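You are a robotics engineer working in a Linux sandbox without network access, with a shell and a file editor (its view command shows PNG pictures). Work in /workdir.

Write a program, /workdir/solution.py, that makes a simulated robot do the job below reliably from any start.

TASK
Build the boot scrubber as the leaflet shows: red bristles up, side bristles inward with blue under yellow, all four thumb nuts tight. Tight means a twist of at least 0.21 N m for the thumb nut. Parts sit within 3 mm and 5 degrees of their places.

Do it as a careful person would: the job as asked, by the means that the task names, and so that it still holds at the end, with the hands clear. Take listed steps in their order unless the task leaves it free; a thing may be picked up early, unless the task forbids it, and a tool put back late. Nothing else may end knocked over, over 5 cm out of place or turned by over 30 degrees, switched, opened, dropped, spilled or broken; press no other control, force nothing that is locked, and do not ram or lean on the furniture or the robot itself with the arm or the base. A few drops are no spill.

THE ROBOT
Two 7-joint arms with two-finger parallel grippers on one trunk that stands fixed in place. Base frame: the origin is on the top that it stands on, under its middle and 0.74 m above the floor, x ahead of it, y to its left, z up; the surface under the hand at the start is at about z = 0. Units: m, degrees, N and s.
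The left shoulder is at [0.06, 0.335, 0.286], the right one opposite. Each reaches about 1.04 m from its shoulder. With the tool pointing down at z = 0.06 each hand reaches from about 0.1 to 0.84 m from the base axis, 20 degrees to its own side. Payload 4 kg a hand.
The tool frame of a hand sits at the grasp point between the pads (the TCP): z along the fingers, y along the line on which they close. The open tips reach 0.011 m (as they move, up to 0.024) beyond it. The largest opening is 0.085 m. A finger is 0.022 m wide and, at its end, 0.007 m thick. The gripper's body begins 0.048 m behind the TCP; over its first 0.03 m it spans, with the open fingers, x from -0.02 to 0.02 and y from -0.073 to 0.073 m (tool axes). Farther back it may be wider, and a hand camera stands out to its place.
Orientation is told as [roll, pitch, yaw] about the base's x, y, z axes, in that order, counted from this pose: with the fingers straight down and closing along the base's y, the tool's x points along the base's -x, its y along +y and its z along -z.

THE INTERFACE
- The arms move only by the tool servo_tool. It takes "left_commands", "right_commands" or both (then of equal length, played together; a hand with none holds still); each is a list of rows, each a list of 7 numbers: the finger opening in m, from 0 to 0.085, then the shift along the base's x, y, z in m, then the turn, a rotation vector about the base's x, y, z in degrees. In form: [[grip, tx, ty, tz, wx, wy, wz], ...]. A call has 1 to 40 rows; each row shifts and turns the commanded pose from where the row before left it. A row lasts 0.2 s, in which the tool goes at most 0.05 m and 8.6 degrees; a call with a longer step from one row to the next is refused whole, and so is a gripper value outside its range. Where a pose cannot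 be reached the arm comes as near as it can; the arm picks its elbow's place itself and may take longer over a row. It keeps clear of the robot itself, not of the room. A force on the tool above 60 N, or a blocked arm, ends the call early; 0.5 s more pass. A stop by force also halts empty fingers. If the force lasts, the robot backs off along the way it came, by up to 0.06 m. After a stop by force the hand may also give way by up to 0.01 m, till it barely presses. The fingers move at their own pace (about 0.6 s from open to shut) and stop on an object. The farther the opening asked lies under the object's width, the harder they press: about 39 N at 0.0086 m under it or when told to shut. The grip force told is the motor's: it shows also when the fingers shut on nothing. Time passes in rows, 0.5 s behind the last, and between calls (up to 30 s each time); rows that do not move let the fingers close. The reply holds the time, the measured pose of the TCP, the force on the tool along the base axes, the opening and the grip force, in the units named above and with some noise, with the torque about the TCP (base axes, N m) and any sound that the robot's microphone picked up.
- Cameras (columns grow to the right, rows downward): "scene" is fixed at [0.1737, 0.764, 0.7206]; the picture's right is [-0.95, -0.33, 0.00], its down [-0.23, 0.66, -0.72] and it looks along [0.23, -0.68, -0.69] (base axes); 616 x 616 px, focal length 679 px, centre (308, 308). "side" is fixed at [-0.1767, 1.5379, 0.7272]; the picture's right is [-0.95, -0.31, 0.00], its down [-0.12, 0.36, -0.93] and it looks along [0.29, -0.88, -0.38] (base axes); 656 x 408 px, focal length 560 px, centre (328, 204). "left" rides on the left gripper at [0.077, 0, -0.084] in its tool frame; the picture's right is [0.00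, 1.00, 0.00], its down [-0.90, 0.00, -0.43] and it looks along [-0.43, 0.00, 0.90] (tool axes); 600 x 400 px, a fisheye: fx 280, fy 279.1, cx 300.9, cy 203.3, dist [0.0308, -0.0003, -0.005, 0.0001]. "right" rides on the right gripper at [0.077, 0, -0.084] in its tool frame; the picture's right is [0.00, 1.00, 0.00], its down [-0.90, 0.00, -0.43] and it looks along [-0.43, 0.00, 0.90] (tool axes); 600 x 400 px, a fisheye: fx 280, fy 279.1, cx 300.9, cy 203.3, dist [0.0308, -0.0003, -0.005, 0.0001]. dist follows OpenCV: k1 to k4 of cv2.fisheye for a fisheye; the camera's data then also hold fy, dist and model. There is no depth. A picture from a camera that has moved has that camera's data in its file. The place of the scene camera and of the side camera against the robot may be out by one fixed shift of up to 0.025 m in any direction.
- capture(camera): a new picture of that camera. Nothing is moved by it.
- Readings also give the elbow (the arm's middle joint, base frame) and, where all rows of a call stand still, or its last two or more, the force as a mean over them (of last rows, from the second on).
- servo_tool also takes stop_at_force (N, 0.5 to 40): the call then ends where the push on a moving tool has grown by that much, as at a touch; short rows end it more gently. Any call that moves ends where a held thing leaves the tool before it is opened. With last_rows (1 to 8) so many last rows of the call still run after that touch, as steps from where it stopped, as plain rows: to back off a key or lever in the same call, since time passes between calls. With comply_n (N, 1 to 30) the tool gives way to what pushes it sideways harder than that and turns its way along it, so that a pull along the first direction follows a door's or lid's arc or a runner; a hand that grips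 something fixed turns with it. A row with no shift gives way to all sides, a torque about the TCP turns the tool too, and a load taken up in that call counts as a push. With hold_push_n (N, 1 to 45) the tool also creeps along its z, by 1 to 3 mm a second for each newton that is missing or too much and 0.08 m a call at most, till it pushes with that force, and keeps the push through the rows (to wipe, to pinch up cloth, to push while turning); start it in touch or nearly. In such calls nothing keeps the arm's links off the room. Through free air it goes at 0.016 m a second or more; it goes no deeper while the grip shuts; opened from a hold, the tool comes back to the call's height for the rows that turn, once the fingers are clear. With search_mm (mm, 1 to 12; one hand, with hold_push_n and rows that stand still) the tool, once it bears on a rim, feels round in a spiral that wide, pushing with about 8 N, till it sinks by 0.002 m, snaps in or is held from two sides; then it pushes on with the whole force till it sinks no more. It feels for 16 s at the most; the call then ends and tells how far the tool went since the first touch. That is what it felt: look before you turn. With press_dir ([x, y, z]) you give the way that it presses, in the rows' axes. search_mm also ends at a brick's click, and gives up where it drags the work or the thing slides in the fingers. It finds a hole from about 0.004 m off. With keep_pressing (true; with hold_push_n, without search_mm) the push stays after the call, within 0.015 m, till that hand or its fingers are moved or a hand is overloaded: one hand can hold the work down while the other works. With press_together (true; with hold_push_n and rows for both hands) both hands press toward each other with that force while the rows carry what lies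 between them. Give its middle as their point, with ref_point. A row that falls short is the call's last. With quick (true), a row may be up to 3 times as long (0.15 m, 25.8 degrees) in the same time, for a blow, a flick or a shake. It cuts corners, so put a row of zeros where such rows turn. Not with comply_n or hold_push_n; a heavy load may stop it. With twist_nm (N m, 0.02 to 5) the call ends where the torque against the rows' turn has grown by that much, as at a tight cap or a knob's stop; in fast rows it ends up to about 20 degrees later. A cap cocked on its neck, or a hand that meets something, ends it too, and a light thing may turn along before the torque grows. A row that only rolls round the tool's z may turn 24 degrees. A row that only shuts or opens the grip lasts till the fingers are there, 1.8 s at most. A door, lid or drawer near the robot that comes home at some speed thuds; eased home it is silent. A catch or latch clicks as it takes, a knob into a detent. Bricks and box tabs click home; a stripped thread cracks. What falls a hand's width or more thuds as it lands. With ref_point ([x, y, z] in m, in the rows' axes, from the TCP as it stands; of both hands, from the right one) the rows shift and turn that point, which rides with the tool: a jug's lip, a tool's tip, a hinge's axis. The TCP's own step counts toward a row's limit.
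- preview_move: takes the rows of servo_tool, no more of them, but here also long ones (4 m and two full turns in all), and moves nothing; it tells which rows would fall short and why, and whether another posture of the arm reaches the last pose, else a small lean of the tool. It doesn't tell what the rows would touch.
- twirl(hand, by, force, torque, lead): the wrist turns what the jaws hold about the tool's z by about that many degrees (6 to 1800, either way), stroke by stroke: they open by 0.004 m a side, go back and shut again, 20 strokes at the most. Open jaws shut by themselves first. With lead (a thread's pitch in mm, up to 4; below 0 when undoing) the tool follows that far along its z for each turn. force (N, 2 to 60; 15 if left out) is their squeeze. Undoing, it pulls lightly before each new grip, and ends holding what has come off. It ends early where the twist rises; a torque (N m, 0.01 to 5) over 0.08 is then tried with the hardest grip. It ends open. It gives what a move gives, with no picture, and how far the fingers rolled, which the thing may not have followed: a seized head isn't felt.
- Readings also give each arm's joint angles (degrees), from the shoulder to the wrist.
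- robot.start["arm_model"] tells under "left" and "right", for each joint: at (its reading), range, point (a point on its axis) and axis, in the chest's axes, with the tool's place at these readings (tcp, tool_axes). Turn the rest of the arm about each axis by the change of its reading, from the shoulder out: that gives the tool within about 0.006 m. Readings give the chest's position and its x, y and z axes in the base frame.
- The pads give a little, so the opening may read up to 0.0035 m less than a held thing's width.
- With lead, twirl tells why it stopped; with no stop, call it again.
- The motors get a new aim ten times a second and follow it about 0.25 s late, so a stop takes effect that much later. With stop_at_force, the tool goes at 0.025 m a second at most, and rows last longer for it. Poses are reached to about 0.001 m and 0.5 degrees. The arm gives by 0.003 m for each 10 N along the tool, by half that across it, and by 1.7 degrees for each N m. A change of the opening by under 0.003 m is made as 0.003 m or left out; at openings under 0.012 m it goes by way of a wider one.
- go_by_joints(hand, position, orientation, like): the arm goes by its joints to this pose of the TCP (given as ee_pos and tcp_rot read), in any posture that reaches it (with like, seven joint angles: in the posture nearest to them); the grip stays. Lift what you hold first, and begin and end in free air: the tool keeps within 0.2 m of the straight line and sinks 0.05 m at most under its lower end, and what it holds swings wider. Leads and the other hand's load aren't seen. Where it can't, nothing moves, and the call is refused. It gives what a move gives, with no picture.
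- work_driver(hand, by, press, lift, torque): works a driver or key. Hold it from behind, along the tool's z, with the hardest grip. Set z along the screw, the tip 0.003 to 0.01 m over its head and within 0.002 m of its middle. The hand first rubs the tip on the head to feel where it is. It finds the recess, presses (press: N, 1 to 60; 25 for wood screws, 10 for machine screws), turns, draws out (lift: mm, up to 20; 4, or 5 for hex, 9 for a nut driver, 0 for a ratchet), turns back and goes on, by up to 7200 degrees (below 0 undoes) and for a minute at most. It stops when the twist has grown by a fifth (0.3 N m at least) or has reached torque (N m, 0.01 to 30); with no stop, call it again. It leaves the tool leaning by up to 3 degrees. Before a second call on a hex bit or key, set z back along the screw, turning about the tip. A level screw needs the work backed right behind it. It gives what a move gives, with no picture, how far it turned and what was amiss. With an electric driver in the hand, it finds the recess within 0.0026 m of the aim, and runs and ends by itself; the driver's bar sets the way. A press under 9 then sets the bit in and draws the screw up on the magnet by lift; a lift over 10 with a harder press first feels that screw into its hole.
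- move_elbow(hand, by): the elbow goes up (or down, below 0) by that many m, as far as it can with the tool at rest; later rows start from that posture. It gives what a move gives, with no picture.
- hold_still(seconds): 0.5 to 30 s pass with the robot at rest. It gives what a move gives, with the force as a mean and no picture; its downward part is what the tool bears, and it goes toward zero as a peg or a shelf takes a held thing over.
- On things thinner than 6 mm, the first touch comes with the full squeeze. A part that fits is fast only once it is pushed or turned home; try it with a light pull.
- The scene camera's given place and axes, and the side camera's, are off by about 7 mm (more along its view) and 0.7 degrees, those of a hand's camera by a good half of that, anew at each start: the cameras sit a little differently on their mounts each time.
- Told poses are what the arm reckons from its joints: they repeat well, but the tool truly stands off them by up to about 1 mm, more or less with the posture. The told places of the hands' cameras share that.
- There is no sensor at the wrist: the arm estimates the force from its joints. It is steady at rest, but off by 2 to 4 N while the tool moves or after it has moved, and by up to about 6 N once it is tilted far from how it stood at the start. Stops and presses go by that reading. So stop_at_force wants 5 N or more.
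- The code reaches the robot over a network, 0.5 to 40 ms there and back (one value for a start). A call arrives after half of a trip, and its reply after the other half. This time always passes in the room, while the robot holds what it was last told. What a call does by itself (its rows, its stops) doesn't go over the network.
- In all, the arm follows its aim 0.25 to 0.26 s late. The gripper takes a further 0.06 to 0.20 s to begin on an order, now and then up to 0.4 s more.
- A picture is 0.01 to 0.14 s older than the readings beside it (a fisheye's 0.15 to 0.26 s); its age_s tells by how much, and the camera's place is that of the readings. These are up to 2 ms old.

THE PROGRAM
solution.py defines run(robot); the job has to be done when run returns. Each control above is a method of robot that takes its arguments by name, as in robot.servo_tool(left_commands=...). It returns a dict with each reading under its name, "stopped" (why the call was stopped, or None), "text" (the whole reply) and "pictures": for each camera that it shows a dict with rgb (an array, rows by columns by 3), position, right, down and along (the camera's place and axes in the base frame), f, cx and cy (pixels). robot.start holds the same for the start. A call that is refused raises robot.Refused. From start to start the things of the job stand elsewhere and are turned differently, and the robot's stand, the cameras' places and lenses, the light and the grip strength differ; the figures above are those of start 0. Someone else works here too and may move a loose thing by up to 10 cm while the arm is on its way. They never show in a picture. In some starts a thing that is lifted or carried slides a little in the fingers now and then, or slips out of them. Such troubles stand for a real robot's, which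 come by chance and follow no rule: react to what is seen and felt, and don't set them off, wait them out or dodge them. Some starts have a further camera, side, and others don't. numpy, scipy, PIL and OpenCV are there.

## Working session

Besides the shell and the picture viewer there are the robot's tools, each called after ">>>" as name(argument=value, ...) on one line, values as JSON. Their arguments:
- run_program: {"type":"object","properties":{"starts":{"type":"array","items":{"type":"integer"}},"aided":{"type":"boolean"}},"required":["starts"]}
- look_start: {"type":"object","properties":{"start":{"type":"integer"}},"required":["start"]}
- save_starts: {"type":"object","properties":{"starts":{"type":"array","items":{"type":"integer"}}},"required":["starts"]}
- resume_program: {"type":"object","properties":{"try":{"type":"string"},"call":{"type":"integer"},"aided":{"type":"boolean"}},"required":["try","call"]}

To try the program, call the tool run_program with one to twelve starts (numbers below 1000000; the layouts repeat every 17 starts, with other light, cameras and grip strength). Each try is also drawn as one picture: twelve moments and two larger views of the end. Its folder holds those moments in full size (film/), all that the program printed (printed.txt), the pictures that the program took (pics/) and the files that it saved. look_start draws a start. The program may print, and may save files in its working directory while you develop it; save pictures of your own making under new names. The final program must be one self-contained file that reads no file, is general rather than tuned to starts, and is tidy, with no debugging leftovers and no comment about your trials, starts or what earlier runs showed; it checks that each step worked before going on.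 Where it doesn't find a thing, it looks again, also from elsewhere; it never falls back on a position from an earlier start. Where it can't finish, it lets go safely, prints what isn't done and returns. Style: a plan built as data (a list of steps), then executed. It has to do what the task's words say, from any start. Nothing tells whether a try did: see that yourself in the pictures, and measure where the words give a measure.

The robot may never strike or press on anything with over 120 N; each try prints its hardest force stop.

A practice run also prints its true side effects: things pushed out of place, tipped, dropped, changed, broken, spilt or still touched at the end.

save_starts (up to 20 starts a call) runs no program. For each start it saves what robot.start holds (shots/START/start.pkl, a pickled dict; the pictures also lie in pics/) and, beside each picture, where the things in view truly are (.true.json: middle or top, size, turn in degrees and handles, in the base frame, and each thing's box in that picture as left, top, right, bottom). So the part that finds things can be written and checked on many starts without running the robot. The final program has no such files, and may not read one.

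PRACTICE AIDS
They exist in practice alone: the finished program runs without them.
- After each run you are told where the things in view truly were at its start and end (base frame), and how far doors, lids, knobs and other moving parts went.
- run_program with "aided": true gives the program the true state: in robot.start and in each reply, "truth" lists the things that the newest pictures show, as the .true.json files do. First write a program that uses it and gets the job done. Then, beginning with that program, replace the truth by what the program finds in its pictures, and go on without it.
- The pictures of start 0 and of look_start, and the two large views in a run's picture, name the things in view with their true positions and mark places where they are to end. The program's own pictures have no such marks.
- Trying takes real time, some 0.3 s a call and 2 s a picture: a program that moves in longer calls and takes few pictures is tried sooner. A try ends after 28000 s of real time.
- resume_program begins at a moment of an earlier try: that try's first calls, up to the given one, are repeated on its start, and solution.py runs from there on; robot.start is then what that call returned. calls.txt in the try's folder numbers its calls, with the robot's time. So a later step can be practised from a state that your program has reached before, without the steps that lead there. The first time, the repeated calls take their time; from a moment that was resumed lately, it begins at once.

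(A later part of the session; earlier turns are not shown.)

>>> run_program(starts=[127,128,129,130,131,132,133,134,135,136,137,138])

```text
start 127: the program ran to its end; ended at 1344 s after 891 calls; force stops 0; side effects: none; picture: runs/023_start127/film.png
truly, at the start (base frame, m): boot scrubber base middle [0.236, 0.038, 0.071], turned -85.0 degrees; red bottom brush middle [0.388, 0.239, 0.02], turned -87.0 degrees; red bottom brush middle [0.372, -0.179, 0.02], turned -98.0 degrees; red bottom brush middle [0.447, 0.25, 0.02], turned -90.0 degrees; mud bar middle [0.435, -0.112, 0.022], turned -81.0 degrees; blue side brush middle [0.246, 0.218, 0.016], turned -84.0 degrees; yellow side brush middle [0.226, 0.34, 0.016], turned -84.0 degrees; clamp rail middle [0.354, 0.421, 0.006], turned -94.0 degrees; blue side brush middle [0.201, -0.141, 0.016], turned 91.0 degrees; yellow side brush middle [0.209, -0.239, 0.016], turned 80.0 degrees; clamp rail middle [0.222, -0.317, 0.006], turned -93.0 degrees; thumb nut middle [0.381, 0.358, 0.008], turned -72.0 degrees; thumb nut middle [0.438, 0.335, 0.008], turned -74.0 degrees; thumb nut middle [0.364, -0.286, 0.008], turned -111.0 degrees; thumb nut middle [0.459, -0.287, 0.008], turned -62.0 degrees; leaflet middle [0.572, 0.013, 0.14], turned -91.0 degrees
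truly, at the end (base frame, m): boot scrubber base middle [0.235, 0.038, 0.071], turned -86.0 degrees; red bottom brush middle [0.258, 0.04, 0.031], turned -85.0 degrees; red bottom brush middle [0.328, 0.044, 0.031], turned -86.0 degrees; red bottom brush middle [0.189, 0.034, 0.031], turned -86.0 degrees; mud bar middle [0.127, 0.03, 0.033], turned -86.0 degrees; blue side brush middle [0.229, 0.12, 0.064], turned -86.0 degrees; yellow side brush middle [0.23, 0.12, 0.096], turned -86.0 degrees; clamp rail middle [0.242, -0.055, 0.118], turned -86.0 degrees; blue side brush middle [0.24, -0.044, 0.064], turned 94.0 degrees; yellow side brush middle [0.24, -0.044, 0.096], turned 94.0 degrees; clamp rail middle [0.229, 0.13, 0.118], turned 94.0 degrees; thumb nut middle [0.156, 0.125, 0.132], turned -172.0 degrees; thumb nut middle [0.3, 0.136, 0.132], turned -156.0 degrees; thumb nut middle [0.17, -0.06, 0.132], turned -86.0 degrees; thumb nut middle [0.314, -0.05, 0.132], turned -62.0 degrees
The boot scrubber is built.

start 128: the program ran to its end; ended at 1373 s after 894 calls; force stops 0; side effects: none; picture: runs/023_start128/film.png
truly, at the start (base frame, m): boot scrubber base middle [0.292, 0.045, 0.071], turned -87.0 degrees; red bottom brush middle [0.38, 0.245, 0.02], turned -94.0 degrees; red bottom brush middle [0.366, -0.158, 0.02], turned -78.0 degrees; red bottom brush middle [0.441, 0.247, 0.02], turned -88.0 degrees; mud bar middle [0.442, -0.177, 0.022], turned -95.0 degrees; blue side brush middle [0.205, 0.227, 0.016], turned -90.0 degrees; yellow side brush middle [0.218, 0.351, 0.016], turned -88.0 degrees; clamp rail middle [0.318, 0.429, 0.006], turned -82.0 degrees; blue side brush middle [0.221, -0.142, 0.016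], turned 85.0 degrees; yellow side brush middle [0.21, -0.253, 0.016], turned 93.0 degrees; clamp rail middle [0.305, -0.343, 0.006], turned -88.0 degrees; thumb nut middle [0.355, 0.347, 0.008], turned -73.0 degrees; thumb nut middle [0.543, 0.312, 0.008], turned -74.0 degrees; thumb nut middle [0.372, -0.278, 0.008], turned -102.0 degrees; thumb nut middle [0.5, -0.282, 0.008], turned -114.0 degrees; leaflet middle [0.569, 0.024, 0.14], turned -91.0 degrees
truly, at the end (base frame, m): boot scrubber base middle [0.292, 0.045, 0.071], turned -87.0 degrees; red bottom brush middle [0.315, 0.046, 0.031], turned 93.0 degrees; red bottom brush middle [0.384, 0.049, 0.031], turned -88.0 degrees; red bottom brush middle [0.244, 0.042, 0.031], turned -87.0 degrees; mud bar middle [0.184, 0.04, 0.033], turned -87.0 degrees; blue side brush middle [0.288, 0.127, 0.064], turned -87.0 degrees; yellow side brush middle [0.287, 0.127, 0.096], turned -87.0 degrees; clamp rail middle [0.288, 0.138, 0.118], turned -87.0 degrees; blue side brush middle [0.296, -0.037, 0.064], turned 92.0 degrees; yellow side brush middle [0.295, -0.036, 0.096], turned 93.0 degrees; clamp rail middle [0.296, -0.047, 0.118], turned -87.0 degrees; thumb nut middle [0.216, 0.135, 0.132], turned -168.0 degrees; thumb nut middle [0.359, 0.141, 0.132], turned 140.0 degrees; thumb nut middle [0.224, -0.051, 0.132], turned -94.0 degrees; thumb nut middle [0.368, -0.044, 0.132], turned -114.0 degrees
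The boot scrubber is built.

start 129: the program ran to its end; ended at 1443 s after 953 calls; force stops 0; side effects: none; picture: runs/023_start129/film.png
truly, at the start (base frame, m): boot scrubber base middle [0.327, 0.042, 0.071], turned -96.0 degrees; red bottom brush middle [0.395, 0.248, 0.02], turned -100.0 degrees; red bottom brush middle [0.435, -0.173, 0.02], turned -86.0 degrees; red bottom brush middle [0.474, 0.254, 0.02], turned -99.0 degrees; mud bar middle [0.493, -0.165, 0.022], turned -86.0 degrees; blue side brush middle [0.231, 0.233, 0.016], turned -86.0 degrees; yellow side brush middle [0.244, 0.345, 0.016], turned -86.0 degrees; clamp rail middle [0.332, 0.424, 0.006], turned -88.0 degrees; blue side brush middle [0.28, -0.134, 0.016], turned 90.0 degrees; yellow side brush middle [0.273, -0.221, 0.016], turned 84.0 degrees; clamp rail middle [0.395, -0.325, 0.006], turned -94.0 degrees; thumb nut middle [0.421, 0.352, 0.008], turned -73.0 degrees; thumb nut middle [0.54, 0.371, 0.008], turned -76.0 degrees; thumb nut middle [0.4, -0.272, 0.008], turned -96.0 degrees; thumb nut middle [0.467, -0.257, 0.008], turned -96.0 degrees; leaflet middle [0.62, -0.037, 0.14], turned -89.0 degrees
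truly, at the end (base frame, m): boot scrubber base middle [0.327, 0.043, 0.071], turned -96.0 degrees; red bottom brush middle [0.42, 0.033, 0.031], turned -96.0 degrees; red bottom brush middle [0.28, 0.048, 0.031], turned -96.0 degrees; red bottom brush middle [0.349, 0.041, 0.031], turned -96.0 degrees; mud bar middle [0.219, 0.055, 0.033], turned -96.0 degrees; blue side brush middle [0.335, 0.124, 0.064], turned -96.0 degrees; yellow side brush middle [0.335, 0.124, 0.096], turned -96.0 degrees; clamp rail middle [0.317, -0.05, 0.118], turned -96.0 degrees; blue side brush middle [0.319, -0.038, 0.064], turned 84.0 degrees; yellow side brush middle [0.318, -0.039, 0.096], turned 84.0 degrees; clamp rail middle [0.336, 0.135, 0.118], turned -96.0 degrees; thumb nut middle [0.265, 0.143, 0.132], turned -156.0 degrees; thumb nut middle [0.408, 0.128, 0.132], turned -148.0 degrees; thumb nut middle [0.245, -0.042, 0.132], turned -100.0 degrees; thumb nut middle [0.389, -0.057, 0.132], turned -119.0 degrees
fit red brush 3, bristles up: the right arm didn't get to its goal (stopped in row 4 (right hand): the held thing left the tool; the commanded pose is now the measured one)
fit blue brush 2: something is in the fingers' way
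The boot scrubber is built.

start 130: the program ran to its end; ended at 1378 s after 893 calls; force stops 0; side effects: none; picture: runs/023_start130/film.png
truly, at the start (base frame, m): boot scrubber base middle [0.303, 0.041, 0.071], turned -94.0 degrees; red bottom brush middle [0.428, 0.271, 0.02], turned -96.0 degrees; red bottom brush middle [0.44, -0.173, 0.02], turned -91.0 degrees; red bottom brush middle [0.503, 0.242, 0.02], turned -78.0 degrees; mud bar middle [0.501, -0.108, 0.022], turned -100.0 degrees; blue side brush middle [0.254, 0.237, 0.016], turned -89.0 degrees; yellow side brush middle [0.293, 0.316, 0.016], turned -84.0 degrees; clamp rail middle [0.207, 0.389, 0.006], turned -93.0 degrees; blue side brush middle [0.255, -0.138, 0.016], turned 85.0 degrees; yellow side brush middle [0.259, -0.219, 0.016], turned 87.0 degrees; clamp rail middle [0.229, -0.308, 0.006], turned -92.0 degrees; thumb nut middle [0.405, 0.393, 0.008], turned -91.0 degrees; thumb nut middle [0.513, 0.345, 0.008], turned -99.0 degrees; thumb nut middle [0.428, -0.271, 0.008], turned -57.0 degrees; thumb nut middle [0.454, -0.331, 0.008], turned -88.0 degrees; leaflet middle [0.631, 0.016, 0.14], turned -90.0 degrees
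truly, at the end (base frame, m): boot scrubber base middle [0.303, 0.041, 0.071], turned -94.0 degrees; red bottom brush middle [0.326, 0.039, 0.031], turned -94.0 degrees; red bottom brush middle [0.256, 0.045, 0.031], turned -95.0 degrees; red bottom brush middle [0.396, 0.034, 0.031], turned -95.0 degrees; mud bar middle [0.195, 0.05, 0.033], turned -95.0 degrees; blue side brush middle [0.31, 0.123, 0.064], turned -94.0 degrees; yellow side brush middle [0.309, 0.123, 0.096], turned -94.0 degrees; clamp rail middle [0.309, 0.134, 0.118], turned -94.0 degrees; blue side brush middle [0.297, -0.04, 0.064], turned 86.0 degrees; yellow side brush middle [0.296, -0.04, 0.096], turned 86.0 degrees; clamp rail middle [0.295, -0.051, 0.118], turned -94.0 degrees; thumb nut middle [0.238, 0.139, 0.132], turned -176.0 degrees; thumb nut middle [0.382, 0.129, 0.132], turned -162.0 degrees; thumb nut middle [0.224, -0.046, 0.132], turned -59.0 degrees; thumb nut middle [0.368, -0.057, 0.132], turned -90.0 degrees
The boot scrubber is built.

start 131: the program ran to its end; ended at 1390 s after 902 calls; force stops 0; side effects: none; picture: runs/023_start131/film.png
truly, at the start (base frame, m): boot scrubber base middle [0.3, 0.041, 0.071], turned -94.0 degrees; red bottom brush middle [0.438, 0.254, 0.02], turned -91.0 degrees; red bottom brush middle [0.434, -0.157, 0.02], turned -88.0 degrees; red bottom brush middle [0.497, 0.25, 0.02], turned -90.0 degrees; mud bar middle [0.495, -0.158, 0.022], turned -101.0 degrees; blue side brush middle [0.271, 0.22, 0.016], turned -92.0 degrees; yellow side brush middle [0.293, 0.33, 0.016], turned -110.0 degrees; clamp rail middle [0.362, 0.431, 0.006], turned -94.0 degrees; blue side brush middle [0.264, -0.135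, 0.016], turned 88.0 degrees; yellow side brush middle [0.29, -0.232, 0.016], turned 97.0 degrees; clamp rail middle [0.306, -0.342, 0.006], turned -89.0 degrees; thumb nut middle [0.437, 0.368, 0.008], turned -83.0 degrees; thumb nut middle [0.592, 0.323, 0.008], turned -109.0 degrees; thumb nut middle [0.422, -0.271, 0.008], turned -90.0 degrees; thumb nut middle [0.514, -0.284, 0.008], turned -98.0 degrees; leaflet middle [0.619, 0.045, 0.14], turned -90.0 degrees
truly, at the end (base frame, m): boot scrubber base middle [0.3, 0.041, 0.071], turned -94.0 degrees; red bottom brush middle [0.253, 0.044, 0.031], turned -94.0 degrees; red bottom brush middle [0.393, 0.035, 0.031], turned 86.0 degrees; red bottom brush middle [0.322, 0.04, 0.031], turned -94.0 degrees; mud bar middle [0.192, 0.048, 0.033], turned -94.0 degrees; blue side brush middle [0.305, 0.123, 0.064], turned -94.0 degrees; yellow side brush middle [0.305, 0.124, 0.096], turned -94.0 degrees; clamp rail middle [0.306, 0.134, 0.118], turned -94.0 degrees; blue side brush middle [0.294, -0.04, 0.064], turned 86.0 degrees; yellow side brush middle [0.295, -0.041, 0.096], turned 86.0 degrees; clamp rail middle [0.293, -0.051, 0.118], turned -94.0 degrees; thumb nut middle [0.234, 0.139, 0.132], turned -165.0 degrees; thumb nut middle [0.378, 0.129, 0.132], turned 123.0 degrees; thumb nut middle [0.222, -0.047, 0.132], turned -66.0 degrees; thumb nut middle [0.365, -0.057, 0.132], turned -96.0 degrees
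The boot scrubber is built.

start 132: the program ran to its end; ended at 1422 s after 954 calls; force stops 0; side effects: none; picture: runs/023_start132/film.png
truly, at the start (base frame, m): boot scrubber base middle [0.276, 0.044, 0.071], turned -86.0 degrees; red bottom brush middle [0.356, 0.277, 0.02], turned -91.0 degrees; red bottom brush middle [0.371, -0.183, 0.02], turned -88.0 degrees; red bottom brush middle [0.442, 0.266, 0.02], turned -77.0 degrees; mud bar middle [0.456, -0.141, 0.022], turned -87.0 degrees; blue side brush middle [0.183, 0.226, 0.016], turned -96.0 degrees; yellow side brush middle [0.219, 0.311, 0.016], turned -88.0 degrees; clamp rail middle [0.22, 0.404, 0.006], turned -107.0 degrees; blue side brush middle [0.226, -0.137, 0.016], turned 89.0 degrees; yellow side brush middle [0.215, -0.218, 0.016], turned 97.0 degrees; clamp rail middle [0.208, -0.294, 0.006], turned -85.0 degrees; thumb nut middle [0.351, 0.401, 0.008], turned -63.0 degrees; thumb nut middle [0.504, 0.369, 0.008], turned -95.0 degrees; thumb nut middle [0.339, -0.319, 0.008], turned -103.0 degrees; thumb nut middle [0.506, -0.262, 0.008], turned -76.0 degrees; leaflet middle [0.574, 0.045, 0.14], turned -90.0 degrees
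truly, at the end (base frame, m): boot scrubber base middle [0.276, 0.044, 0.071], turned -86.0 degrees; red bottom brush middle [0.299, 0.046, 0.031], turned -86.0 degrees; red bottom brush middle [0.229, 0.04, 0.031], turned -86.0 degrees; red bottom brush middle [0.368, 0.051, 0.031], turned -85.0 degrees; mud bar middle [0.168, 0.036, 0.033], turned -86.0 degrees; blue side brush middle [0.27, 0.126, 0.064], turned -86.0 degrees; yellow side brush middle [0.27, 0.126, 0.096], turned -86.0 degrees; clamp rail middle [0.269, 0.137, 0.118], turned -86.0 degrees; blue side brush middle [0.281, -0.038, 0.064], turned 94.0 degrees; yellow side brush middle [0.283, -0.038, 0.096], turned 94.0 degrees; clamp rail middle [0.282, -0.049, 0.118], turned -86.0 degrees; thumb nut middle [0.197, 0.131, 0.132], turned -175.0 degrees; thumb nut middle [0.341, 0.142, 0.132], turned -167.0 degrees; thumb nut middle [0.354, -0.044, 0.132], turned -91.0 degrees; thumb nut middle [0.211, -0.054, 0.132], turned -47.0 degrees
fit rail 2: the left arm didn't get to its goal (stopped in row 7 (left hand): the held thing left the tool; the commanded pose is now the measured one)
fit rail 2: the rail is no longer where it was
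The boot scrubber is built.

start 133: the program ran to its end; ended at 1435 s after 955 calls; force stops 0; side effects: none; picture: runs/023_start133/film.png
truly, at the start (base frame, m): boot scrubber base middle [0.327, 0.058, 0.071], turned -89.0 degrees; red bottom brush middle [0.367, 0.251, 0.02], turned -89.0 degrees; red bottom brush middle [0.386, -0.166, 0.02], turned -88.0 degrees; red bottom brush middle [0.432, 0.256, 0.02], turned -82.0 degrees; mud bar middle [0.44, -0.147, 0.022], turned -85.0 degrees; blue side brush middle [0.24, 0.234, 0.016], turned -91.0 degrees; yellow side brush middle [0.228, 0.316, 0.016], turned -96.0 degrees; clamp rail middle [0.216, 0.391, 0.006], turned -86.0 degrees; blue side brush middle [0.18, -0.125, 0.016], turned 100.0 degrees; yellow side brush middle [0.23, -0.217, 0.016], turned 90.0 degrees; clamp rail middle [0.224, -0.28, 0.006], turned -86.0 degrees; thumb nut middle [0.382, 0.378, 0.008], turned -114.0 degrees; thumb nut middle [0.453, 0.38, 0.008], turned -68.0 degrees; thumb nut middle [0.374, -0.299, 0.008], turned -68.0 degrees; thumb nut middle [0.442, -0.283, 0.008], turned -97.0 degrees; leaflet middle [0.574, 0.045, 0.14], turned -90.0 degrees
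truly, at the end (base frame, m): boot scrubber base middle [0.327, 0.059, 0.071], turned -89.0 degrees; red bottom brush middle [0.279, 0.059, 0.031], turned -89.0 degrees; red bottom brush middle [0.35, 0.06, 0.031], turned -89.0 degrees; red bottom brush middle [0.42, 0.062, 0.031], turned 91.0 degrees; mud bar middle [0.219, 0.057, 0.033], turned -88.0 degrees; blue side brush middle [0.325, 0.142, 0.064], turned -89.0 degrees; yellow side brush middle [0.325, 0.141, 0.096], turned -88.0 degrees; clamp rail middle [0.324, 0.153, 0.118], turned -89.0 degrees; blue side brush middle [0.329, -0.022, 0.064], turned 91.0 degrees; yellow side brush middle [0.329, -0.022, 0.096], turned 91.0 degrees; clamp rail middle [0.329, -0.034, 0.118], turned -89.0 degrees; thumb nut middle [0.253, 0.151, 0.132], turned 170.0 degrees; thumb nut middle [0.397, 0.154, 0.132], turned -119.0 degrees; thumb nut middle [0.257, -0.035, 0.132], turned -37.0 degrees; thumb nut middle [0.401, -0.032, 0.132], turned 168.0 degrees
screw on thumb nut 2: the thumb nut didn't come along
screw on thumb nut 2: the thumb nut is no longer where it was
The boot scrubber is built.

start 134: the program ran to its end; ended at 1453 s after 953 calls; force stops 0; side effects: none; picture: runs/023_start134/film.png
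truly, at the start (base frame, m): boot scrubber base middle [0.337, 0.038, 0.071], turned -87.0 degrees; red bottom brush middle [0.432, 0.255, 0.02], turned -78.0 degrees; red bottom brush middle [0.432, -0.188, 0.02], turned -86.0 degrees; red bottom brush middle [0.501, 0.26, 0.02], turned -87.0 degrees; mud bar middle [0.503, -0.18, 0.022], turned -96.0 degrees; blue side brush middle [0.239, 0.224, 0.016], turned -98.0 degrees; yellow side brush middle [0.224, 0.323, 0.016], turned -92.0 degrees; clamp rail middle [0.24, 0.413, 0.006], turned -85.0 degrees; blue side brush middle [0.282, -0.143, 0.016], turned 92.0 degrees; yellow side brush middle [0.24, -0.226, 0.016], turned 92.0 degrees; clamp rail middle [0.311, -0.32, 0.006], turned -87.0 degrees; thumb nut middle [0.431, 0.36, 0.008], turned -104.0 degrees; thumb nut middle [0.553, 0.354, 0.008], turned -56.0 degrees; thumb nut middle [0.42, -0.27, 0.008], turned -90.0 degrees; thumb nut middle [0.604, -0.237, 0.008], turned -55.0 degrees; leaflet middle [0.624, 0.045, 0.14], turned -90.0 degrees
truly, at the end (base frame, m): boot scrubber base middle [0.337, 0.039, 0.071], turned -87.0 degrees; red bottom brush middle [0.43, 0.043, 0.031], turned -87.0 degrees; red bottom brush middle [0.29, 0.037, 0.031], turned 93.0 degrees; red bottom brush middle [0.36, 0.04, 0.031], turned -87.0 degrees; mud bar middle [0.229, 0.033, 0.033], turned -87.0 degrees; blue side brush middle [0.333, 0.121, 0.064], turned -87.0 degrees; yellow side brush middle [0.333, 0.121, 0.096], turned -87.0 degrees; clamp rail middle [0.332, 0.132, 0.118], turned -87.0 degrees; blue side brush middle [0.341, -0.043, 0.064], turned 93.0 degrees; yellow side brush middle [0.341, -0.042, 0.096], turned 93.0 degrees; clamp rail middle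 [0.342, -0.053, 0.118], turned -87.0 degrees; thumb nut middle [0.261, 0.128, 0.132], turned -175.0 degrees; thumb nut middle [0.404, 0.135, 0.132], turned -141.0 degrees; thumb nut middle [0.27, -0.058, 0.132], turned -102.0 degrees; thumb nut middle [0.414, -0.05, 0.132], turned 7.0 degrees
fit red brush 3, bristles up: the red brush is no longer where it was
check that nut 4 is tight: the thumb nut doesn't get tight
The boot scrubber is built.

start 135: the program ran to its end; ended at 1328 s after 902 calls; force stops 0; side effects: none; picture: runs/023_start135/film.png
truly, at the start (base frame, m): boot scrubber base middle [0.332, 0.044, 0.071], turned -91.0 degrees; red bottom brush middle [0.434, 0.238, 0.02], turned -95.0 degrees; red bottom brush middle [0.425, -0.184, 0.02], turned -90.0 degrees; red bottom brush middle [0.501, 0.277, 0.02], turned -84.0 degrees; mud bar middle [0.506, -0.125, 0.022], turned -92.0 degrees; blue side brush middle [0.266, 0.23, 0.016], turned -93.0 degrees; yellow side brush middle [0.295, 0.343, 0.016], turned -91.0 degrees; clamp rail middle [0.338, 0.418, 0.006], turned -85.0 degrees; blue side brush middle [0.265, -0.139, 0.016], turned 87.0 degrees; yellow side brush middle [0.274, -0.22, 0.016], turned 88.0 degrees; clamp rail middle [0.28, -0.312, 0.006], turned -74.0 degrees; thumb nut middle [0.423, 0.326, 0.008], turned -94.0 degrees; thumb nut middle [0.572, 0.315, 0.008], turned -66.0 degrees; thumb nut middle [0.428, -0.296, 0.008], turned -97.0 degrees; thumb nut middle [0.584, -0.211, 0.008], turned -116.0 degrees; leaflet middle [0.628, 0.06, 0.14], turned -90.0 degrees
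truly, at the end (base frame, m): boot scrubber base middle [0.332, 0.045, 0.071], turned -91.0 degrees; red bottom brush middle [0.425, 0.044, 0.031], turned 89.0 degrees; red bottom brush middle [0.285, 0.046, 0.031], turned -91.0 degrees; red bottom brush middle [0.355, 0.044, 0.031], turned -91.0 degrees; mud bar middle [0.224, 0.046, 0.033], turned -91.0 degrees; blue side brush middle [0.333, 0.128, 0.064], turned -91.0 degrees; yellow side brush middle [0.334, 0.127, 0.096], turned -91.0 degrees; clamp rail middle [0.331, -0.048, 0.118], turned -91.0 degrees; blue side brush middle [0.33, -0.037, 0.064], turned 89.0 degrees; yellow side brush middle [0.331, -0.036, 0.096], turned 89.0 degrees; clamp rail middle [0.334, 0.138, 0.118], turned 89.0 degrees; thumb nut middle [0.262, 0.139, 0.132], turned -169.0 degrees; thumb nut middle [0.406, 0.137, 0.132], turned 148.0 degrees; thumb nut middle [0.259, -0.047, 0.132], turned -67.0 degrees; thumb nut middle [0.403, -0.049, 0.132], turned 140.0 degrees
The boot scrubber is built.

start 136: the program ran to its end; ended at 1381 s after 927 calls; force stops 0; side effects: none; picture: runs/023_start136/film.png
truly, at the start (base frame, m): boot scrubber base middle [0.302, 0.044, 0.071], turned -90.0 degrees; red bottom brush middle [0.411, 0.247, 0.02], turned -92.0 degrees; red bottom brush middle [0.429, -0.185, 0.02], turned -94.0 degrees; red bottom brush middle [0.5, 0.261, 0.02], turned -95.0 degrees; mud bar middle [0.487, -0.156, 0.022], turned -93.0 degrees; blue side brush middle [0.2, 0.216, 0.016], turned -87.0 degrees; yellow side brush middle [0.277, 0.313, 0.016], turned -88.0 degrees; clamp rail middle [0.214, 0.387, 0.006], turned -85.0 degrees; blue side brush middle [0.287, -0.136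, 0.016], turned 82.0 degrees; yellow side brush middle [0.272, -0.228, 0.016], turned 92.0 degrees; clamp rail middle [0.252, -0.332, 0.006], turned -85.0 degrees; thumb nut middle [0.347, 0.23, 0.008], turned -129.0 degrees; thumb nut middle [0.453, 0.406, 0.008], turned -86.0 degrees; thumb nut middle [0.412, -0.279, 0.008], turned -76.0 degrees; thumb nut middle [0.548, -0.248, 0.008], turned -89.0 degrees; leaflet middle [0.626, 0.106, 0.14], turned -90.0 degrees
truly, at the end (base frame, m): boot scrubber base middle [0.302, 0.045, 0.071], turned -90.0 degrees; red bottom brush middle [0.395, 0.044, 0.031], turned -90.0 degrees; red bottom brush middle [0.325, 0.045, 0.031], turned -91.0 degrees; red bottom brush middle [0.255, 0.044, 0.031], turned 90.0 degrees; mud bar middle [0.194, 0.045, 0.033], turned -91.0 degrees; blue side brush middle [0.303, 0.127, 0.064], turned -90.0 degrees; yellow side brush middle [0.303, 0.127, 0.096], turned -90.0 degrees; clamp rail middle [0.303, 0.138, 0.118], turned -90.0 degrees; blue side brush middle [0.301, -0.038, 0.064], turned 90.0 degrees; yellow side brush middle [0.301, -0.037, 0.096], turned 89.0 degrees; clamp rail middle [0.301, -0.048, 0.118], turned -91.0 degrees; thumb nut middle [0.229, -0.048, 0.132], turned 82.0 degrees; thumb nut middle [0.23, 0.138, 0.132], turned 164.0 degrees; thumb nut middle [0.373, -0.049, 0.132], turned -79.0 degrees; thumb nut middle [0.374, 0.137, 0.132], turned -64.0 degrees; leaflet middle [0.626, 0.106, 0.14], turned -90.0 degrees
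fit red brush 2, bristles up: something is in the fingers' way
The boot scrubber is built.

start 137: the program ran to its end; ended at 1340 s after 901 calls; force stops 0; side effects: none; picture: runs/023_start137/film.png
truly, at the start (base frame, m): boot scrubber base middle [0.336, 0.007, 0.071], turned -88.0 degrees; red bottom brush middle [0.433, 0.201, 0.02], turned -99.0 degrees; red bottom brush middle [0.443, -0.213, 0.02], turned -91.0 degrees; red bottom brush middle [0.499, 0.214, 0.02], turned -93.0 degrees; mud bar middle [0.496, -0.226, 0.022], turned -96.0 degrees; blue side brush middle [0.288, 0.182, 0.016], turned -90.0 degrees; yellow side brush middle [0.238, 0.263, 0.016], turned -86.0 degrees; clamp rail middle [0.259, 0.353, 0.006], turned -93.0 degrees; blue side brush middle [0.256, -0.179, 0.016], turned 80.0 degrees; yellow side brush middle [0.235, -0.285, 0.016], turned 87.0 degrees; clamp rail middle [0.255, -0.377, 0.006], turned -93.0 degrees; thumb nut middle [0.379, 0.288, 0.008], turned -80.0 degrees; thumb nut middle [0.552, 0.327, 0.008], turned -99.0 degrees; thumb nut middle [0.399, -0.306, 0.008], turned -114.0 degrees; thumb nut middle [0.512, -0.345, 0.008], turned -119.0 degrees; leaflet middle [0.625, 0.048, 0.14], turned -91.0 degrees
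truly, at the end (base frame, m): boot scrubber base middle [0.336, 0.008, 0.071], turned -88.0 degrees; red bottom brush middle [0.429, 0.011, 0.031], turned 92.0 degrees; red bottom brush middle [0.289, 0.007, 0.031], turned -88.0 degrees; red bottom brush middle [0.359, 0.009, 0.031], turned -88.0 degrees; mud bar middle [0.228, 0.005, 0.033], turned -88.0 degrees; blue side brush middle [0.334, 0.09, 0.064], turned -88.0 degrees; yellow side brush middle [0.333, 0.091, 0.096], turned -88.0 degrees; clamp rail middle [0.333, 0.102, 0.118], turned -88.0 degrees; blue side brush middle [0.338, -0.073, 0.064], turned 92.0 degrees; yellow side brush middle [0.338, -0.073, 0.096], turned 92.0 degrees; clamp rail middle [0.339, -0.084, 0.118], turned -88.0 degrees; thumb nut middle [0.261, 0.099, 0.132], turned -172.0 degrees; thumb nut middle [0.405, 0.104, 0.132], turned -154.0 degrees; thumb nut middle [0.267, -0.087, 0.132], turned -111.0 degrees; thumb nut middle [0.411, -0.082, 0.132], turned -113.0 degrees
The boot scrubber is built.

start 138: the program ran to its end; ended at 1363 s after 919 calls; force stops 0; side effects: none; picture: runs/023_start138/film.png
truly, at the start (base frame, m): boot scrubber base middle [0.314, 0.051, 0.071], turned -93.0 degrees; red bottom brush middle [0.376, 0.27, 0.02], turned -97.0 degrees; red bottom brush middle [0.36, -0.174, 0.02], turned -81.0 degrees; red bottom brush middle [0.449, 0.25, 0.02], turned -91.0 degrees; mud bar middle [0.428, -0.148, 0.022], turned -85.0 degrees; blue side brush middle [0.209, 0.229, 0.016], turned -93.0 degrees; yellow side brush middle [0.242, 0.32, 0.016], turned -87.0 degrees; clamp rail middle [0.174, 0.418, 0.006], turned -101.0 degrees; blue side brush middle [0.223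, -0.12, 0.016], turned 89.0 degrees; yellow side brush middle [0.186, -0.201, 0.016], turned 92.0 degrees; clamp rail middle [0.244, -0.299, 0.006], turned -84.0 degrees; thumb nut middle [0.317, 0.413, 0.008], turned -113.0 degrees; thumb nut middle [0.473, 0.363, 0.008], turned -90.0 degrees; thumb nut middle [0.381, -0.282, 0.008], turned -73.0 degrees; thumb nut middle [0.497, -0.253, 0.008], turned -86.0 degrees; leaflet middle [0.569, -0.007, 0.14], turned -90.0 degrees
truly, at the end (base frame, m): boot scrubber base middle [0.314, 0.052, 0.071], turned -93.0 degrees; red bottom brush middle [0.267, 0.055, 0.031], turned 87.0 degrees; red bottom brush middle [0.338, 0.051, 0.031], turned -93.0 degrees; red bottom brush middle [0.407, 0.047, 0.031], turned -94.0 degrees; mud bar middle [0.206, 0.059, 0.033], turned -94.0 degrees; blue side brush middle [0.32, 0.135, 0.064], turned -93.0 degrees; yellow side brush middle [0.319, 0.134, 0.096], turned -93.0 degrees; clamp rail middle [0.32, 0.145, 0.118], turned -93.0 degrees; blue side brush middle [0.309, -0.03, 0.064], turned 86.0 degrees; yellow side brush middle [0.309, -0.03, 0.096], turned 86.0 degrees; clamp rail middle [0.309, -0.041, 0.118], turned -94.0 degrees; thumb nut middle [0.392, 0.141, 0.132], turned 156.0 degrees; thumb nut middle [0.248, 0.149, 0.132], turned -166.0 degrees; thumb nut middle [0.237, -0.036, 0.132], turned -64.0 degrees; thumb nut middle [0.381, -0.045, 0.132], turned -173.0 degrees
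fit red brush 2, bristles up: the red brush is no longer where it was
The boot scrubber is built.
```

```bash
cd /workdir && ls runs/023_start134 && ls runs/023_start134/film | head -20 && tail -40 runs/023_start134/calls.txt | cut -c1-260
```

```text
calls.txt
film
film.png
pics
printed.txt
solution.py
00_0s.png
01_46s.png
02_115s.png
03_162s.png
04_249s.png
05_345s.png
06_473s.png
07_649s.png
08_898s.png
09_1053s.png
10_1240s.png
11_1453s.png
914 1368.3 s servo_tool
915 1369.2 s servo_tool
916 1370.1 s servo_tool
917 1371.5 s servo_tool
918 1383.8 s twirl
919 1384.9 s servo_tool
920 1385.8 s servo_tool
921 1388.5 s move_elbow
922 1388.5 s preview_move
923 1392.0 s servo_tool
924 1392.0 s preview_move
925 1397.9 s servo_tool
926 1399.0 s move_elbow
927 1399.8 s servo_tool
928 1399.8 s capture
929 1401.7 s servo_tool
930 1402.6 s servo_tool
931 1403.5 s servo_tool
932 1404.4 s servo_tool
933 1405.6 s servo_tool
934 1417.5 s twirl
935 1418.6 s servo_tool
936 1419.5 s servo_tool
937 1419.5 s preview_move
938 1423.0 s servo_tool
939 1423.7 s servo_tool
940 1423.7 s capture
941 1425.9 s servo_tool
942 1426.8 s servo_tool
943 1427.7 s servo_tool
944 1428.6 s servo_tool
945 1429.8 s servo_tool
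946 1441.7 s twirl
947 1442.8 s servo_tool
948 1443.7 s servo_tool
949 1444.8 s move_elbow
950 1446.2 s move_elbow
951 1446.3 s preview_move
952 1450.6 s servo_tool
953 1453.4 s move_elbow
```

View /workdir/runs/023_start134/film.png

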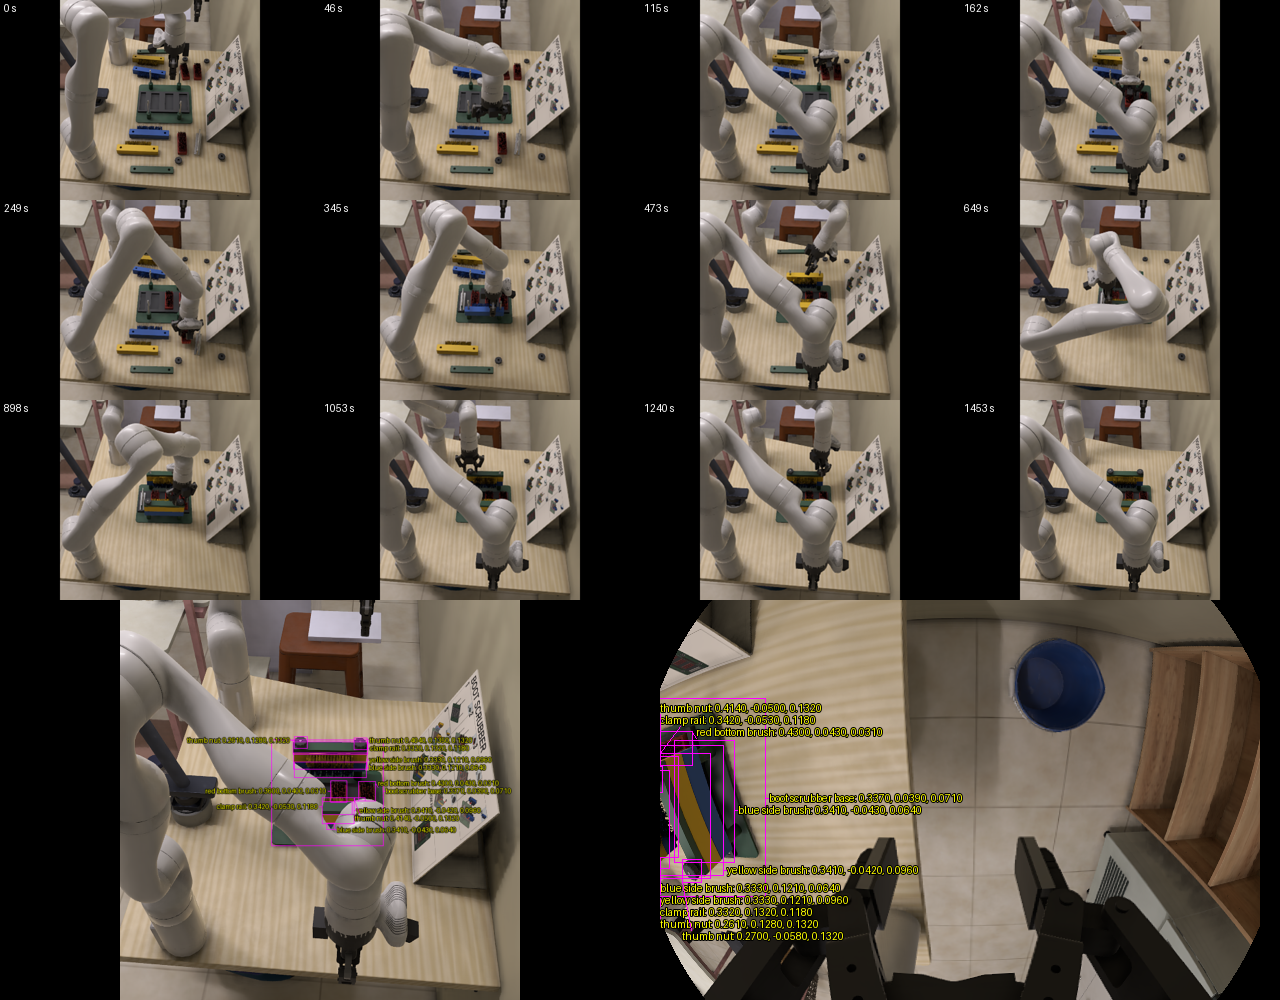

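```bash
cd /workdir && for r in runs/023_start*; do echo -n "$r: "; awk '{if($4=="twirl") printf "%s(%.1f) ", $1, $2-p; p=$2}' $r/calls.txt; echo; done; sed -n 868,900p runs/023_start134/calls.txt; cat src/z_dev.py | head -80
```

```text
runs/023_start127: 527(11.7) 629(13.0) 730(14.4) 831(15.1) 848(11.7) 860(13.1) 872(12.0) 887(11.9) 
runs/023_start128: 526(12.4) 629(12.4) 731(12.3) 832(11.9) 850(12.0) 862(11.4) 875(11.9) 890(11.7) 
runs/023_start129: 571(12.1) 675(11.9) 779(12.6) 889(11.8) 908(11.7) 920(13.4) 935(12.2) 947(12.3) 
runs/023_start130: 521(13.8) 625(12.4) 729(11.8) 830(14.8) 848(12.2) 860(12.2) 875(12.5) 887(11.5) 
runs/023_start131: 530(28.3) 632(13.1) 737(40.2) 839(11.7) 858(11.6) 870(11.7) 885(13.1) 897(12.0) 
runs/023_start132: 577(12.8) 679(11.9) 783(11.1) 891(12.1) 909(12.5) 921(11.7) 934(12.3) 949(13.3) 
runs/023_start133: 533(11.9) 685(12.1) 790(11.6) 891(11.6) 910(11.7) 922(11.3) 937(11.7) 950(12.0) 
runs/023_start134: 544(12.0) 647(11.9) 751(12.7) 853(12.2) 872(44.8) 906(11.6) 918(12.3) 934(11.9) 946(11.9) 
runs/023_start135: 527(11.9) 630(12.2) 734(11.8) 838(11.8) 858(11.9) 870(11.6) 884(11.7) 897(11.9) 
runs/023_start136: 547(11.9) 650(12.1) 755(13.5) 862(12.4) 881(11.8) 893(11.6) 909(11.7) 922(12.1) 
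runs/023_start137: 532(11.8) 633(11.9) 737(11.8) 836(11.8) 855(11.8) 868(11.8) 884(11.7) 896(12.1) 
runs/023_start138: 551(11.7) 654(11.5) 758(17.3) 856(11.6) 875(13.5) 887(12.1) 901(11.9) 914(11.7) 
868 1257.8 s servo_tool
869 1258.7 s servo_tool
870 1259.6 s servo_tool
871 1260.8 s servo_tool
872 1305.6 s twirl
873 1307.2 s servo_tool
874 1308.0 s servo_tool
875 1309.2 s servo_tool
876 1310.3 s servo_tool
877 1311.1 s move_elbow
878 1311.9 s move_elbow
879 1312.0 s preview_move
880 1320.1 s servo_tool
881 1321.5 s move_elbow
882 1322.8 s move_elbow
883 1322.8 s preview_move
884 1326.7 s servo_tool
885 1328.4 s move_elbow
886 1329.5 s servo_tool
887 1330.2 s servo_tool
888 1330.2 s capture
889 1330.2 s preview_move
890 1333.3 s servo_tool
891 1334.0 s servo_tool
892 1334.0 s capture
893 1334.1 s preview_move
894 1337.4 s servo_tool
895 1338.1 s servo_tool
896 1338.1 s capture
897 1338.5 s preview_move
898 1341.6 s servo_tool
899 1342.3 s servo_tool
900 1342.3 s capture


# ---- development logging
import sys, time, pickle
_T0 = time.time(); _S = {'n': 0, 'truth': [], 'job': None, 'joined': []}
np.set_printoptions(precision=1, suppress=True, linewidth=200)
_KINDS = {'red bottom brush': RED, 'mud bar': BAR, 'blue side brush': BLUE, 'yellow side brush': YELLOW, 'clamp rail': RAIL, 'thumb nut': NUT}
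def _log(*a):
    j = _S['job']; print(f"[{int(time.time()-_T0)} {int(time.process_time())} t{j.active.reading['t'] if j else 0}]", *a)
def _centre(kind, pose): return transform(pose, (kind.surface.min(0) + kind.surface.max(0)) / 2)
def _true(kind, pose):
    T = [t for t in _S['truth'] if _KINDS.get(t['name']) is kind]
    if not T: return ''
    c = _centre(kind, pose)
    t = min(T, key=lambda t: np.linalg.norm(np.array(t['centre'])*1000 - c))
    return f"err {c - np.array(t['centre'])*1000} tilt {np.degrees(np.arccos(np.clip(pose[2,2],-1,1))):.0f}/{t['tilt']}"
def _unknown(kind):
    sc = _S['job'].scene; known = [_centre(kind, t.pose) for t in sc.parts(kind)] + [_centre(kind, sc.base.pose @ s) for n, s in _S['joined'] if n == kind.name]
    return [(t['centre'], t['yaw'], t['tilt']) for t in _S['truth'] if _KINDS.get(t['name']) is kind and all(np.linalg.norm(np.array(t['centre'])*1000 - c) > 14 for c in known)]
def _wrap(cls, name, after=None, before=None):
    old = getattr(cls, name) if cls else globals()[name]
    def new(*a, **k):
        if before: before(*a, **k)
        r = old(*a, **k)
        if after: after(r, *a, **k)
        return r
    setattr(cls, name, new) if cls else globals().__setitem__(name, new)
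    return new
def _look(self):
    self.play(self.still(1)); o = self.robot.capture(camera=self.name); _S['truth'] = o.get('truth', []); p = o['pictures'][self.name]; v = View(p, self); v.n = _S['n']
    sc = _S['job'].scene; pk = lambda t: None if t is None else (t.kind.name, t.pose)
    pickle.dump(dict(picture={k: x for k, x in p.items() if k != 'rgb'}, png=cv2.imencode('.png', p['rgb'])[1], truth=_S['truth'], reading={k: x for k, x in self.reading.items() if k not in ('pictures', 'truth', 'text')}, hand=self.name, mount=self.mount, base=pk(sc.base), leaflet=pk(sc.leaflet), loose=[pk(t) for t in sc.loose], load=pk(self.load), joined=_S['joined'][:], table=np.packbits(sc.table)), open(f"v{_S['n']:03d}.pkl", 'wb')); _S['n'] += 1
    return v
Arm.look = _look
_wrap(Scene, 'join', before=lambda s, part, slot: (_S['joined'].append((part.kind.name, slot)), _log('  joined', part.kind.name, np.array(part.misfit(s.base.pose @ slot)), _true(part.kind, s.base.pose @ slot))))
_wrap(Job, 'carry_out', before=lambda s, step: _log('STEP', step.text))
_wrap(None, 'calibrate', after=lambda r, arm, b, v: _log('  calib', arm.name, as_vector(arm.mount), 'base', r.pose[:3, 3], f'{yaw_of(r.pose):.1f} m {r.match:.2f}'))
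_wrap(None, 'find_leaflet', after=lambda r, *a: _log('  leaflet', r.pose[:2, 3], f'm {r.match:.2f}'))
_wrap(None, 'recognise', after=lambda r, kind, views, others, tumbled=False, wanted=1: _log('  recognise', kind.name, 'T' if tumbled else '', f'v{views[0].n}-{views[-1].n}', [f"{t.pose[:3,3].round()} m{t.match:.2f}" + (' ' + _true(kind, t.pose) if tumbled else '') for t in r], *(['TRUE', _unknown(kind)] if tumbled and kind in PARTS else [])))
_wrap(Job, 'choose', after=lambda m, s, kind, slot: _log('  move', m.arm.name, m.part.pose[:3, 3].round(), f'yaw {yaw_of(m.part.pose):.0f} rest', m.part.rest()[0].turn, 'grasp', m.grasp.held[:3, 3].round(), f'lean {lean_of(m.part.pose @ m.closing):.0f}/{lean_of(m.goal @ m.grasp.held):.0f} op {m.opening:.0f} goal', m.goal[:3, 3].round(), 'eff %.1f %.1f' % (m.arm.effort(m.part.pose @ m.closing), m.arm.effort(m.goal @ m.grasp.held)), 'room %.1f %.1f' % (hand_clearance(m.part.pose @ m.closing, m.opening, s.scene.obstacles(m.part), 20), hand_clearance(m.goal @ m.grasp.held, m.grasp.width + 10, s.scene.obstacles(m.part), 20))))
_wrap(None, 'best_roll', after=lambda q, sc, part, *a: _log('  roll', part.kind.name, part.pose[:3, 3].round(), q and (q.arm.name, q.way[:2, 3].round())))
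_wrap(None, 'best_pull', after=lambda q, sc, part, *a: _log('  pull', part.kind.name, part.pose[:3, 3].round(), q and (q.arm.name, q.way[:2, 3].round(), f'lean {lean_of(q.tool):.0f}')))
_wrap(Arm, 'untwist', before=lambda s, g: _S.__setitem__('j', s.read('joint angles')), after=lambda r, s, g: _log('    untwist', s.name, _S['j'], s.read('joint angles'), s.pose[:3, 3]))
_refit = refit
def refit(thing, views, spread, others=()):
    r = _refit(thing, views, spread, others)
    if len(views) == 1 or (r.match < 0.7 and sys._getframe(1).f_code.co_name in ('update', 'follow_base')): _log('    refit', thing.kind.name, f'v{views[-1].n} m {r.match:.2f} sup {r.support}/{r.shown} d {distance(r.pose, thing.pose):.1f}', _true(r.kind, r.pose))
    return r
_wrap(None, 'fit_in_fingers', after=lambda r, t, v, o: _log('    inhand', f'v{v.n} m {r.match:.2f}', as_vector(inverse(v.tool) @ r.pose @ inverse(t.pose) @ v.tool @ spin())[3:], transform(inverse(v.tool), r.pose[:3, 3]) - transform(inverse(v.tool), t.pose[:3, 3]), _true(r.kind, r.pose)))
def _felt(r, s, goal, force=10.0, **o):
    if r or o: _log('    feel', 'hit' if r else 'free', (s.pose - goal)[:3, 3], 'F', s.read('ft_force'), f'w {s.width:.1f}', o or '', (s.reading['stopped'] or '')[:70] if 'changed by' not in (s.reading['stopped'] or '') else '')
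_wrap(Arm, 'feel', after=_felt)
_wrap(Arm, 'take', after=lambda r, s, w: r or _log(f'    take {w} got {s.width:.1f}'))
_wrap(Arm, 'roll', after=lambda r, s, turn, **o: r and _log('    roll', f'z {s.pose[2,3]:.1f} sw {s.swing(s.pose):.0f} T', s.reading[s.name + '_wrist_torque'], s.read('ft_force'), r[:80]))
_wrap(Arm, 'search', before=lambda s: _S.__setitem__('p', s.pose), after=lambda r, s: _log('    search', (s.pose - _S['p'])[:3, 3], 'F', s.read('ft_force'), (s.reading['stopped'] or '')[30:80]))
_wrap(Job, 'press_on', after=lambda r, *a: _log(f'    press {r:.1f}'))
_wrap(Arm, 'reaches', after=lambda r, s, P: r or _log('    UNREACHABLE', s.name, 'from', s.pose[:3, 3], s.read('joint angles'), 'to', P[-1][:3, 3], f'y{yaw_of(P[-1]):.0f} l{lean_of(P[-1]):.0f} axis', P[-1][:3, 2] * 10, f'sw {s.swing(P[-1]):.0f} span {np.linalg.norm(s.wrist(P[-1])):.0f}', _S.get('preview')))
_move = Arm.move
def _newmove(s, poses, step=45.0, rest=0):
    p0, j0 = s.pose, s.read('joint angles')
    try: return _move(s, poses, step, rest)
    except Trouble:
        _log('    MOVE from', p0[:3, 3], f'y{yaw_of(p0):.0f}', j0, 'to', poses[-1][:3, 3], f'y{yaw_of(poses[-1]):.0f} l{lean_of(poses[-1]):.0f}', 'got', s.pose[:3, 3], f'y{yaw_of(s.pose):.0f}', s.read('joint angles'), s.read('elbow') * 1000, s.read('ft_force')); raise
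Arm.move = _newmove
_run = run
def run(robot):
    sys.stdout = open('log.txt', 'w', buffering=1)
    init = Job.__init__
    def new(s, robot): init(s, robot); _S['job'] = s
    Job.__init__ = new
    class Proxy:
        def __getattr__(s, k):
            f = getattr(robot, k)
            if k not in ('twirl', 'move_elbow', 'servo_tool', 'preview_move'): return f
            def g(**a):
                o = f(**a)
                if k == 'twirl': _log('    twirl', o.get('fingers rolled'), o.get('strokes'), o['stopped'], [(t['centre'], t['yaw']) for t in o.get('truth', []) if 'nut' in t['name'] and np.linalg.norm(np.array(t['centre']) - o[a['hand'] + '_ee_pos']) < .05])
                if 'hold_push_n' in a and 'search_mm' not in a: _log('    drag', o['stopped'], [(np.array(o[h + '_ee_pos']) * 1000, o[h + '_ft_force']) for h in ('left', 'right') if h + '_commands' in a])
                if k == 'preview_move': _S['preview'] = o['text'][:260].replace('\n', ' | ')
                for key in o:
```

```bash
cd /workdir && cat > solution.py <<'EOF'
import numpy as np
def nuts(o):
    return [(t['centre'], t['yaw'], t.get('tilt')) for t in o.get('truth', []) if 'nut' in t['name']]
def run(robot):
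    s = robot.start
    print({k: v for k, v in s.items() if k.startswith(('left', 'right'))})
    hand = 'left' if s['left_ee_pos'][2] < 0.2 else 'right'
    print('before', nuts(robot.capture(camera=hand)))
    for k in range(3):
        o = robot.twirl(hand=hand, by=360, torque=0.34, lead=1.25)
        print(k, o['text'][:1500])
        print('after', nuts(robot.capture(camera=hand)))
EOF
```

```text
(no output)
```

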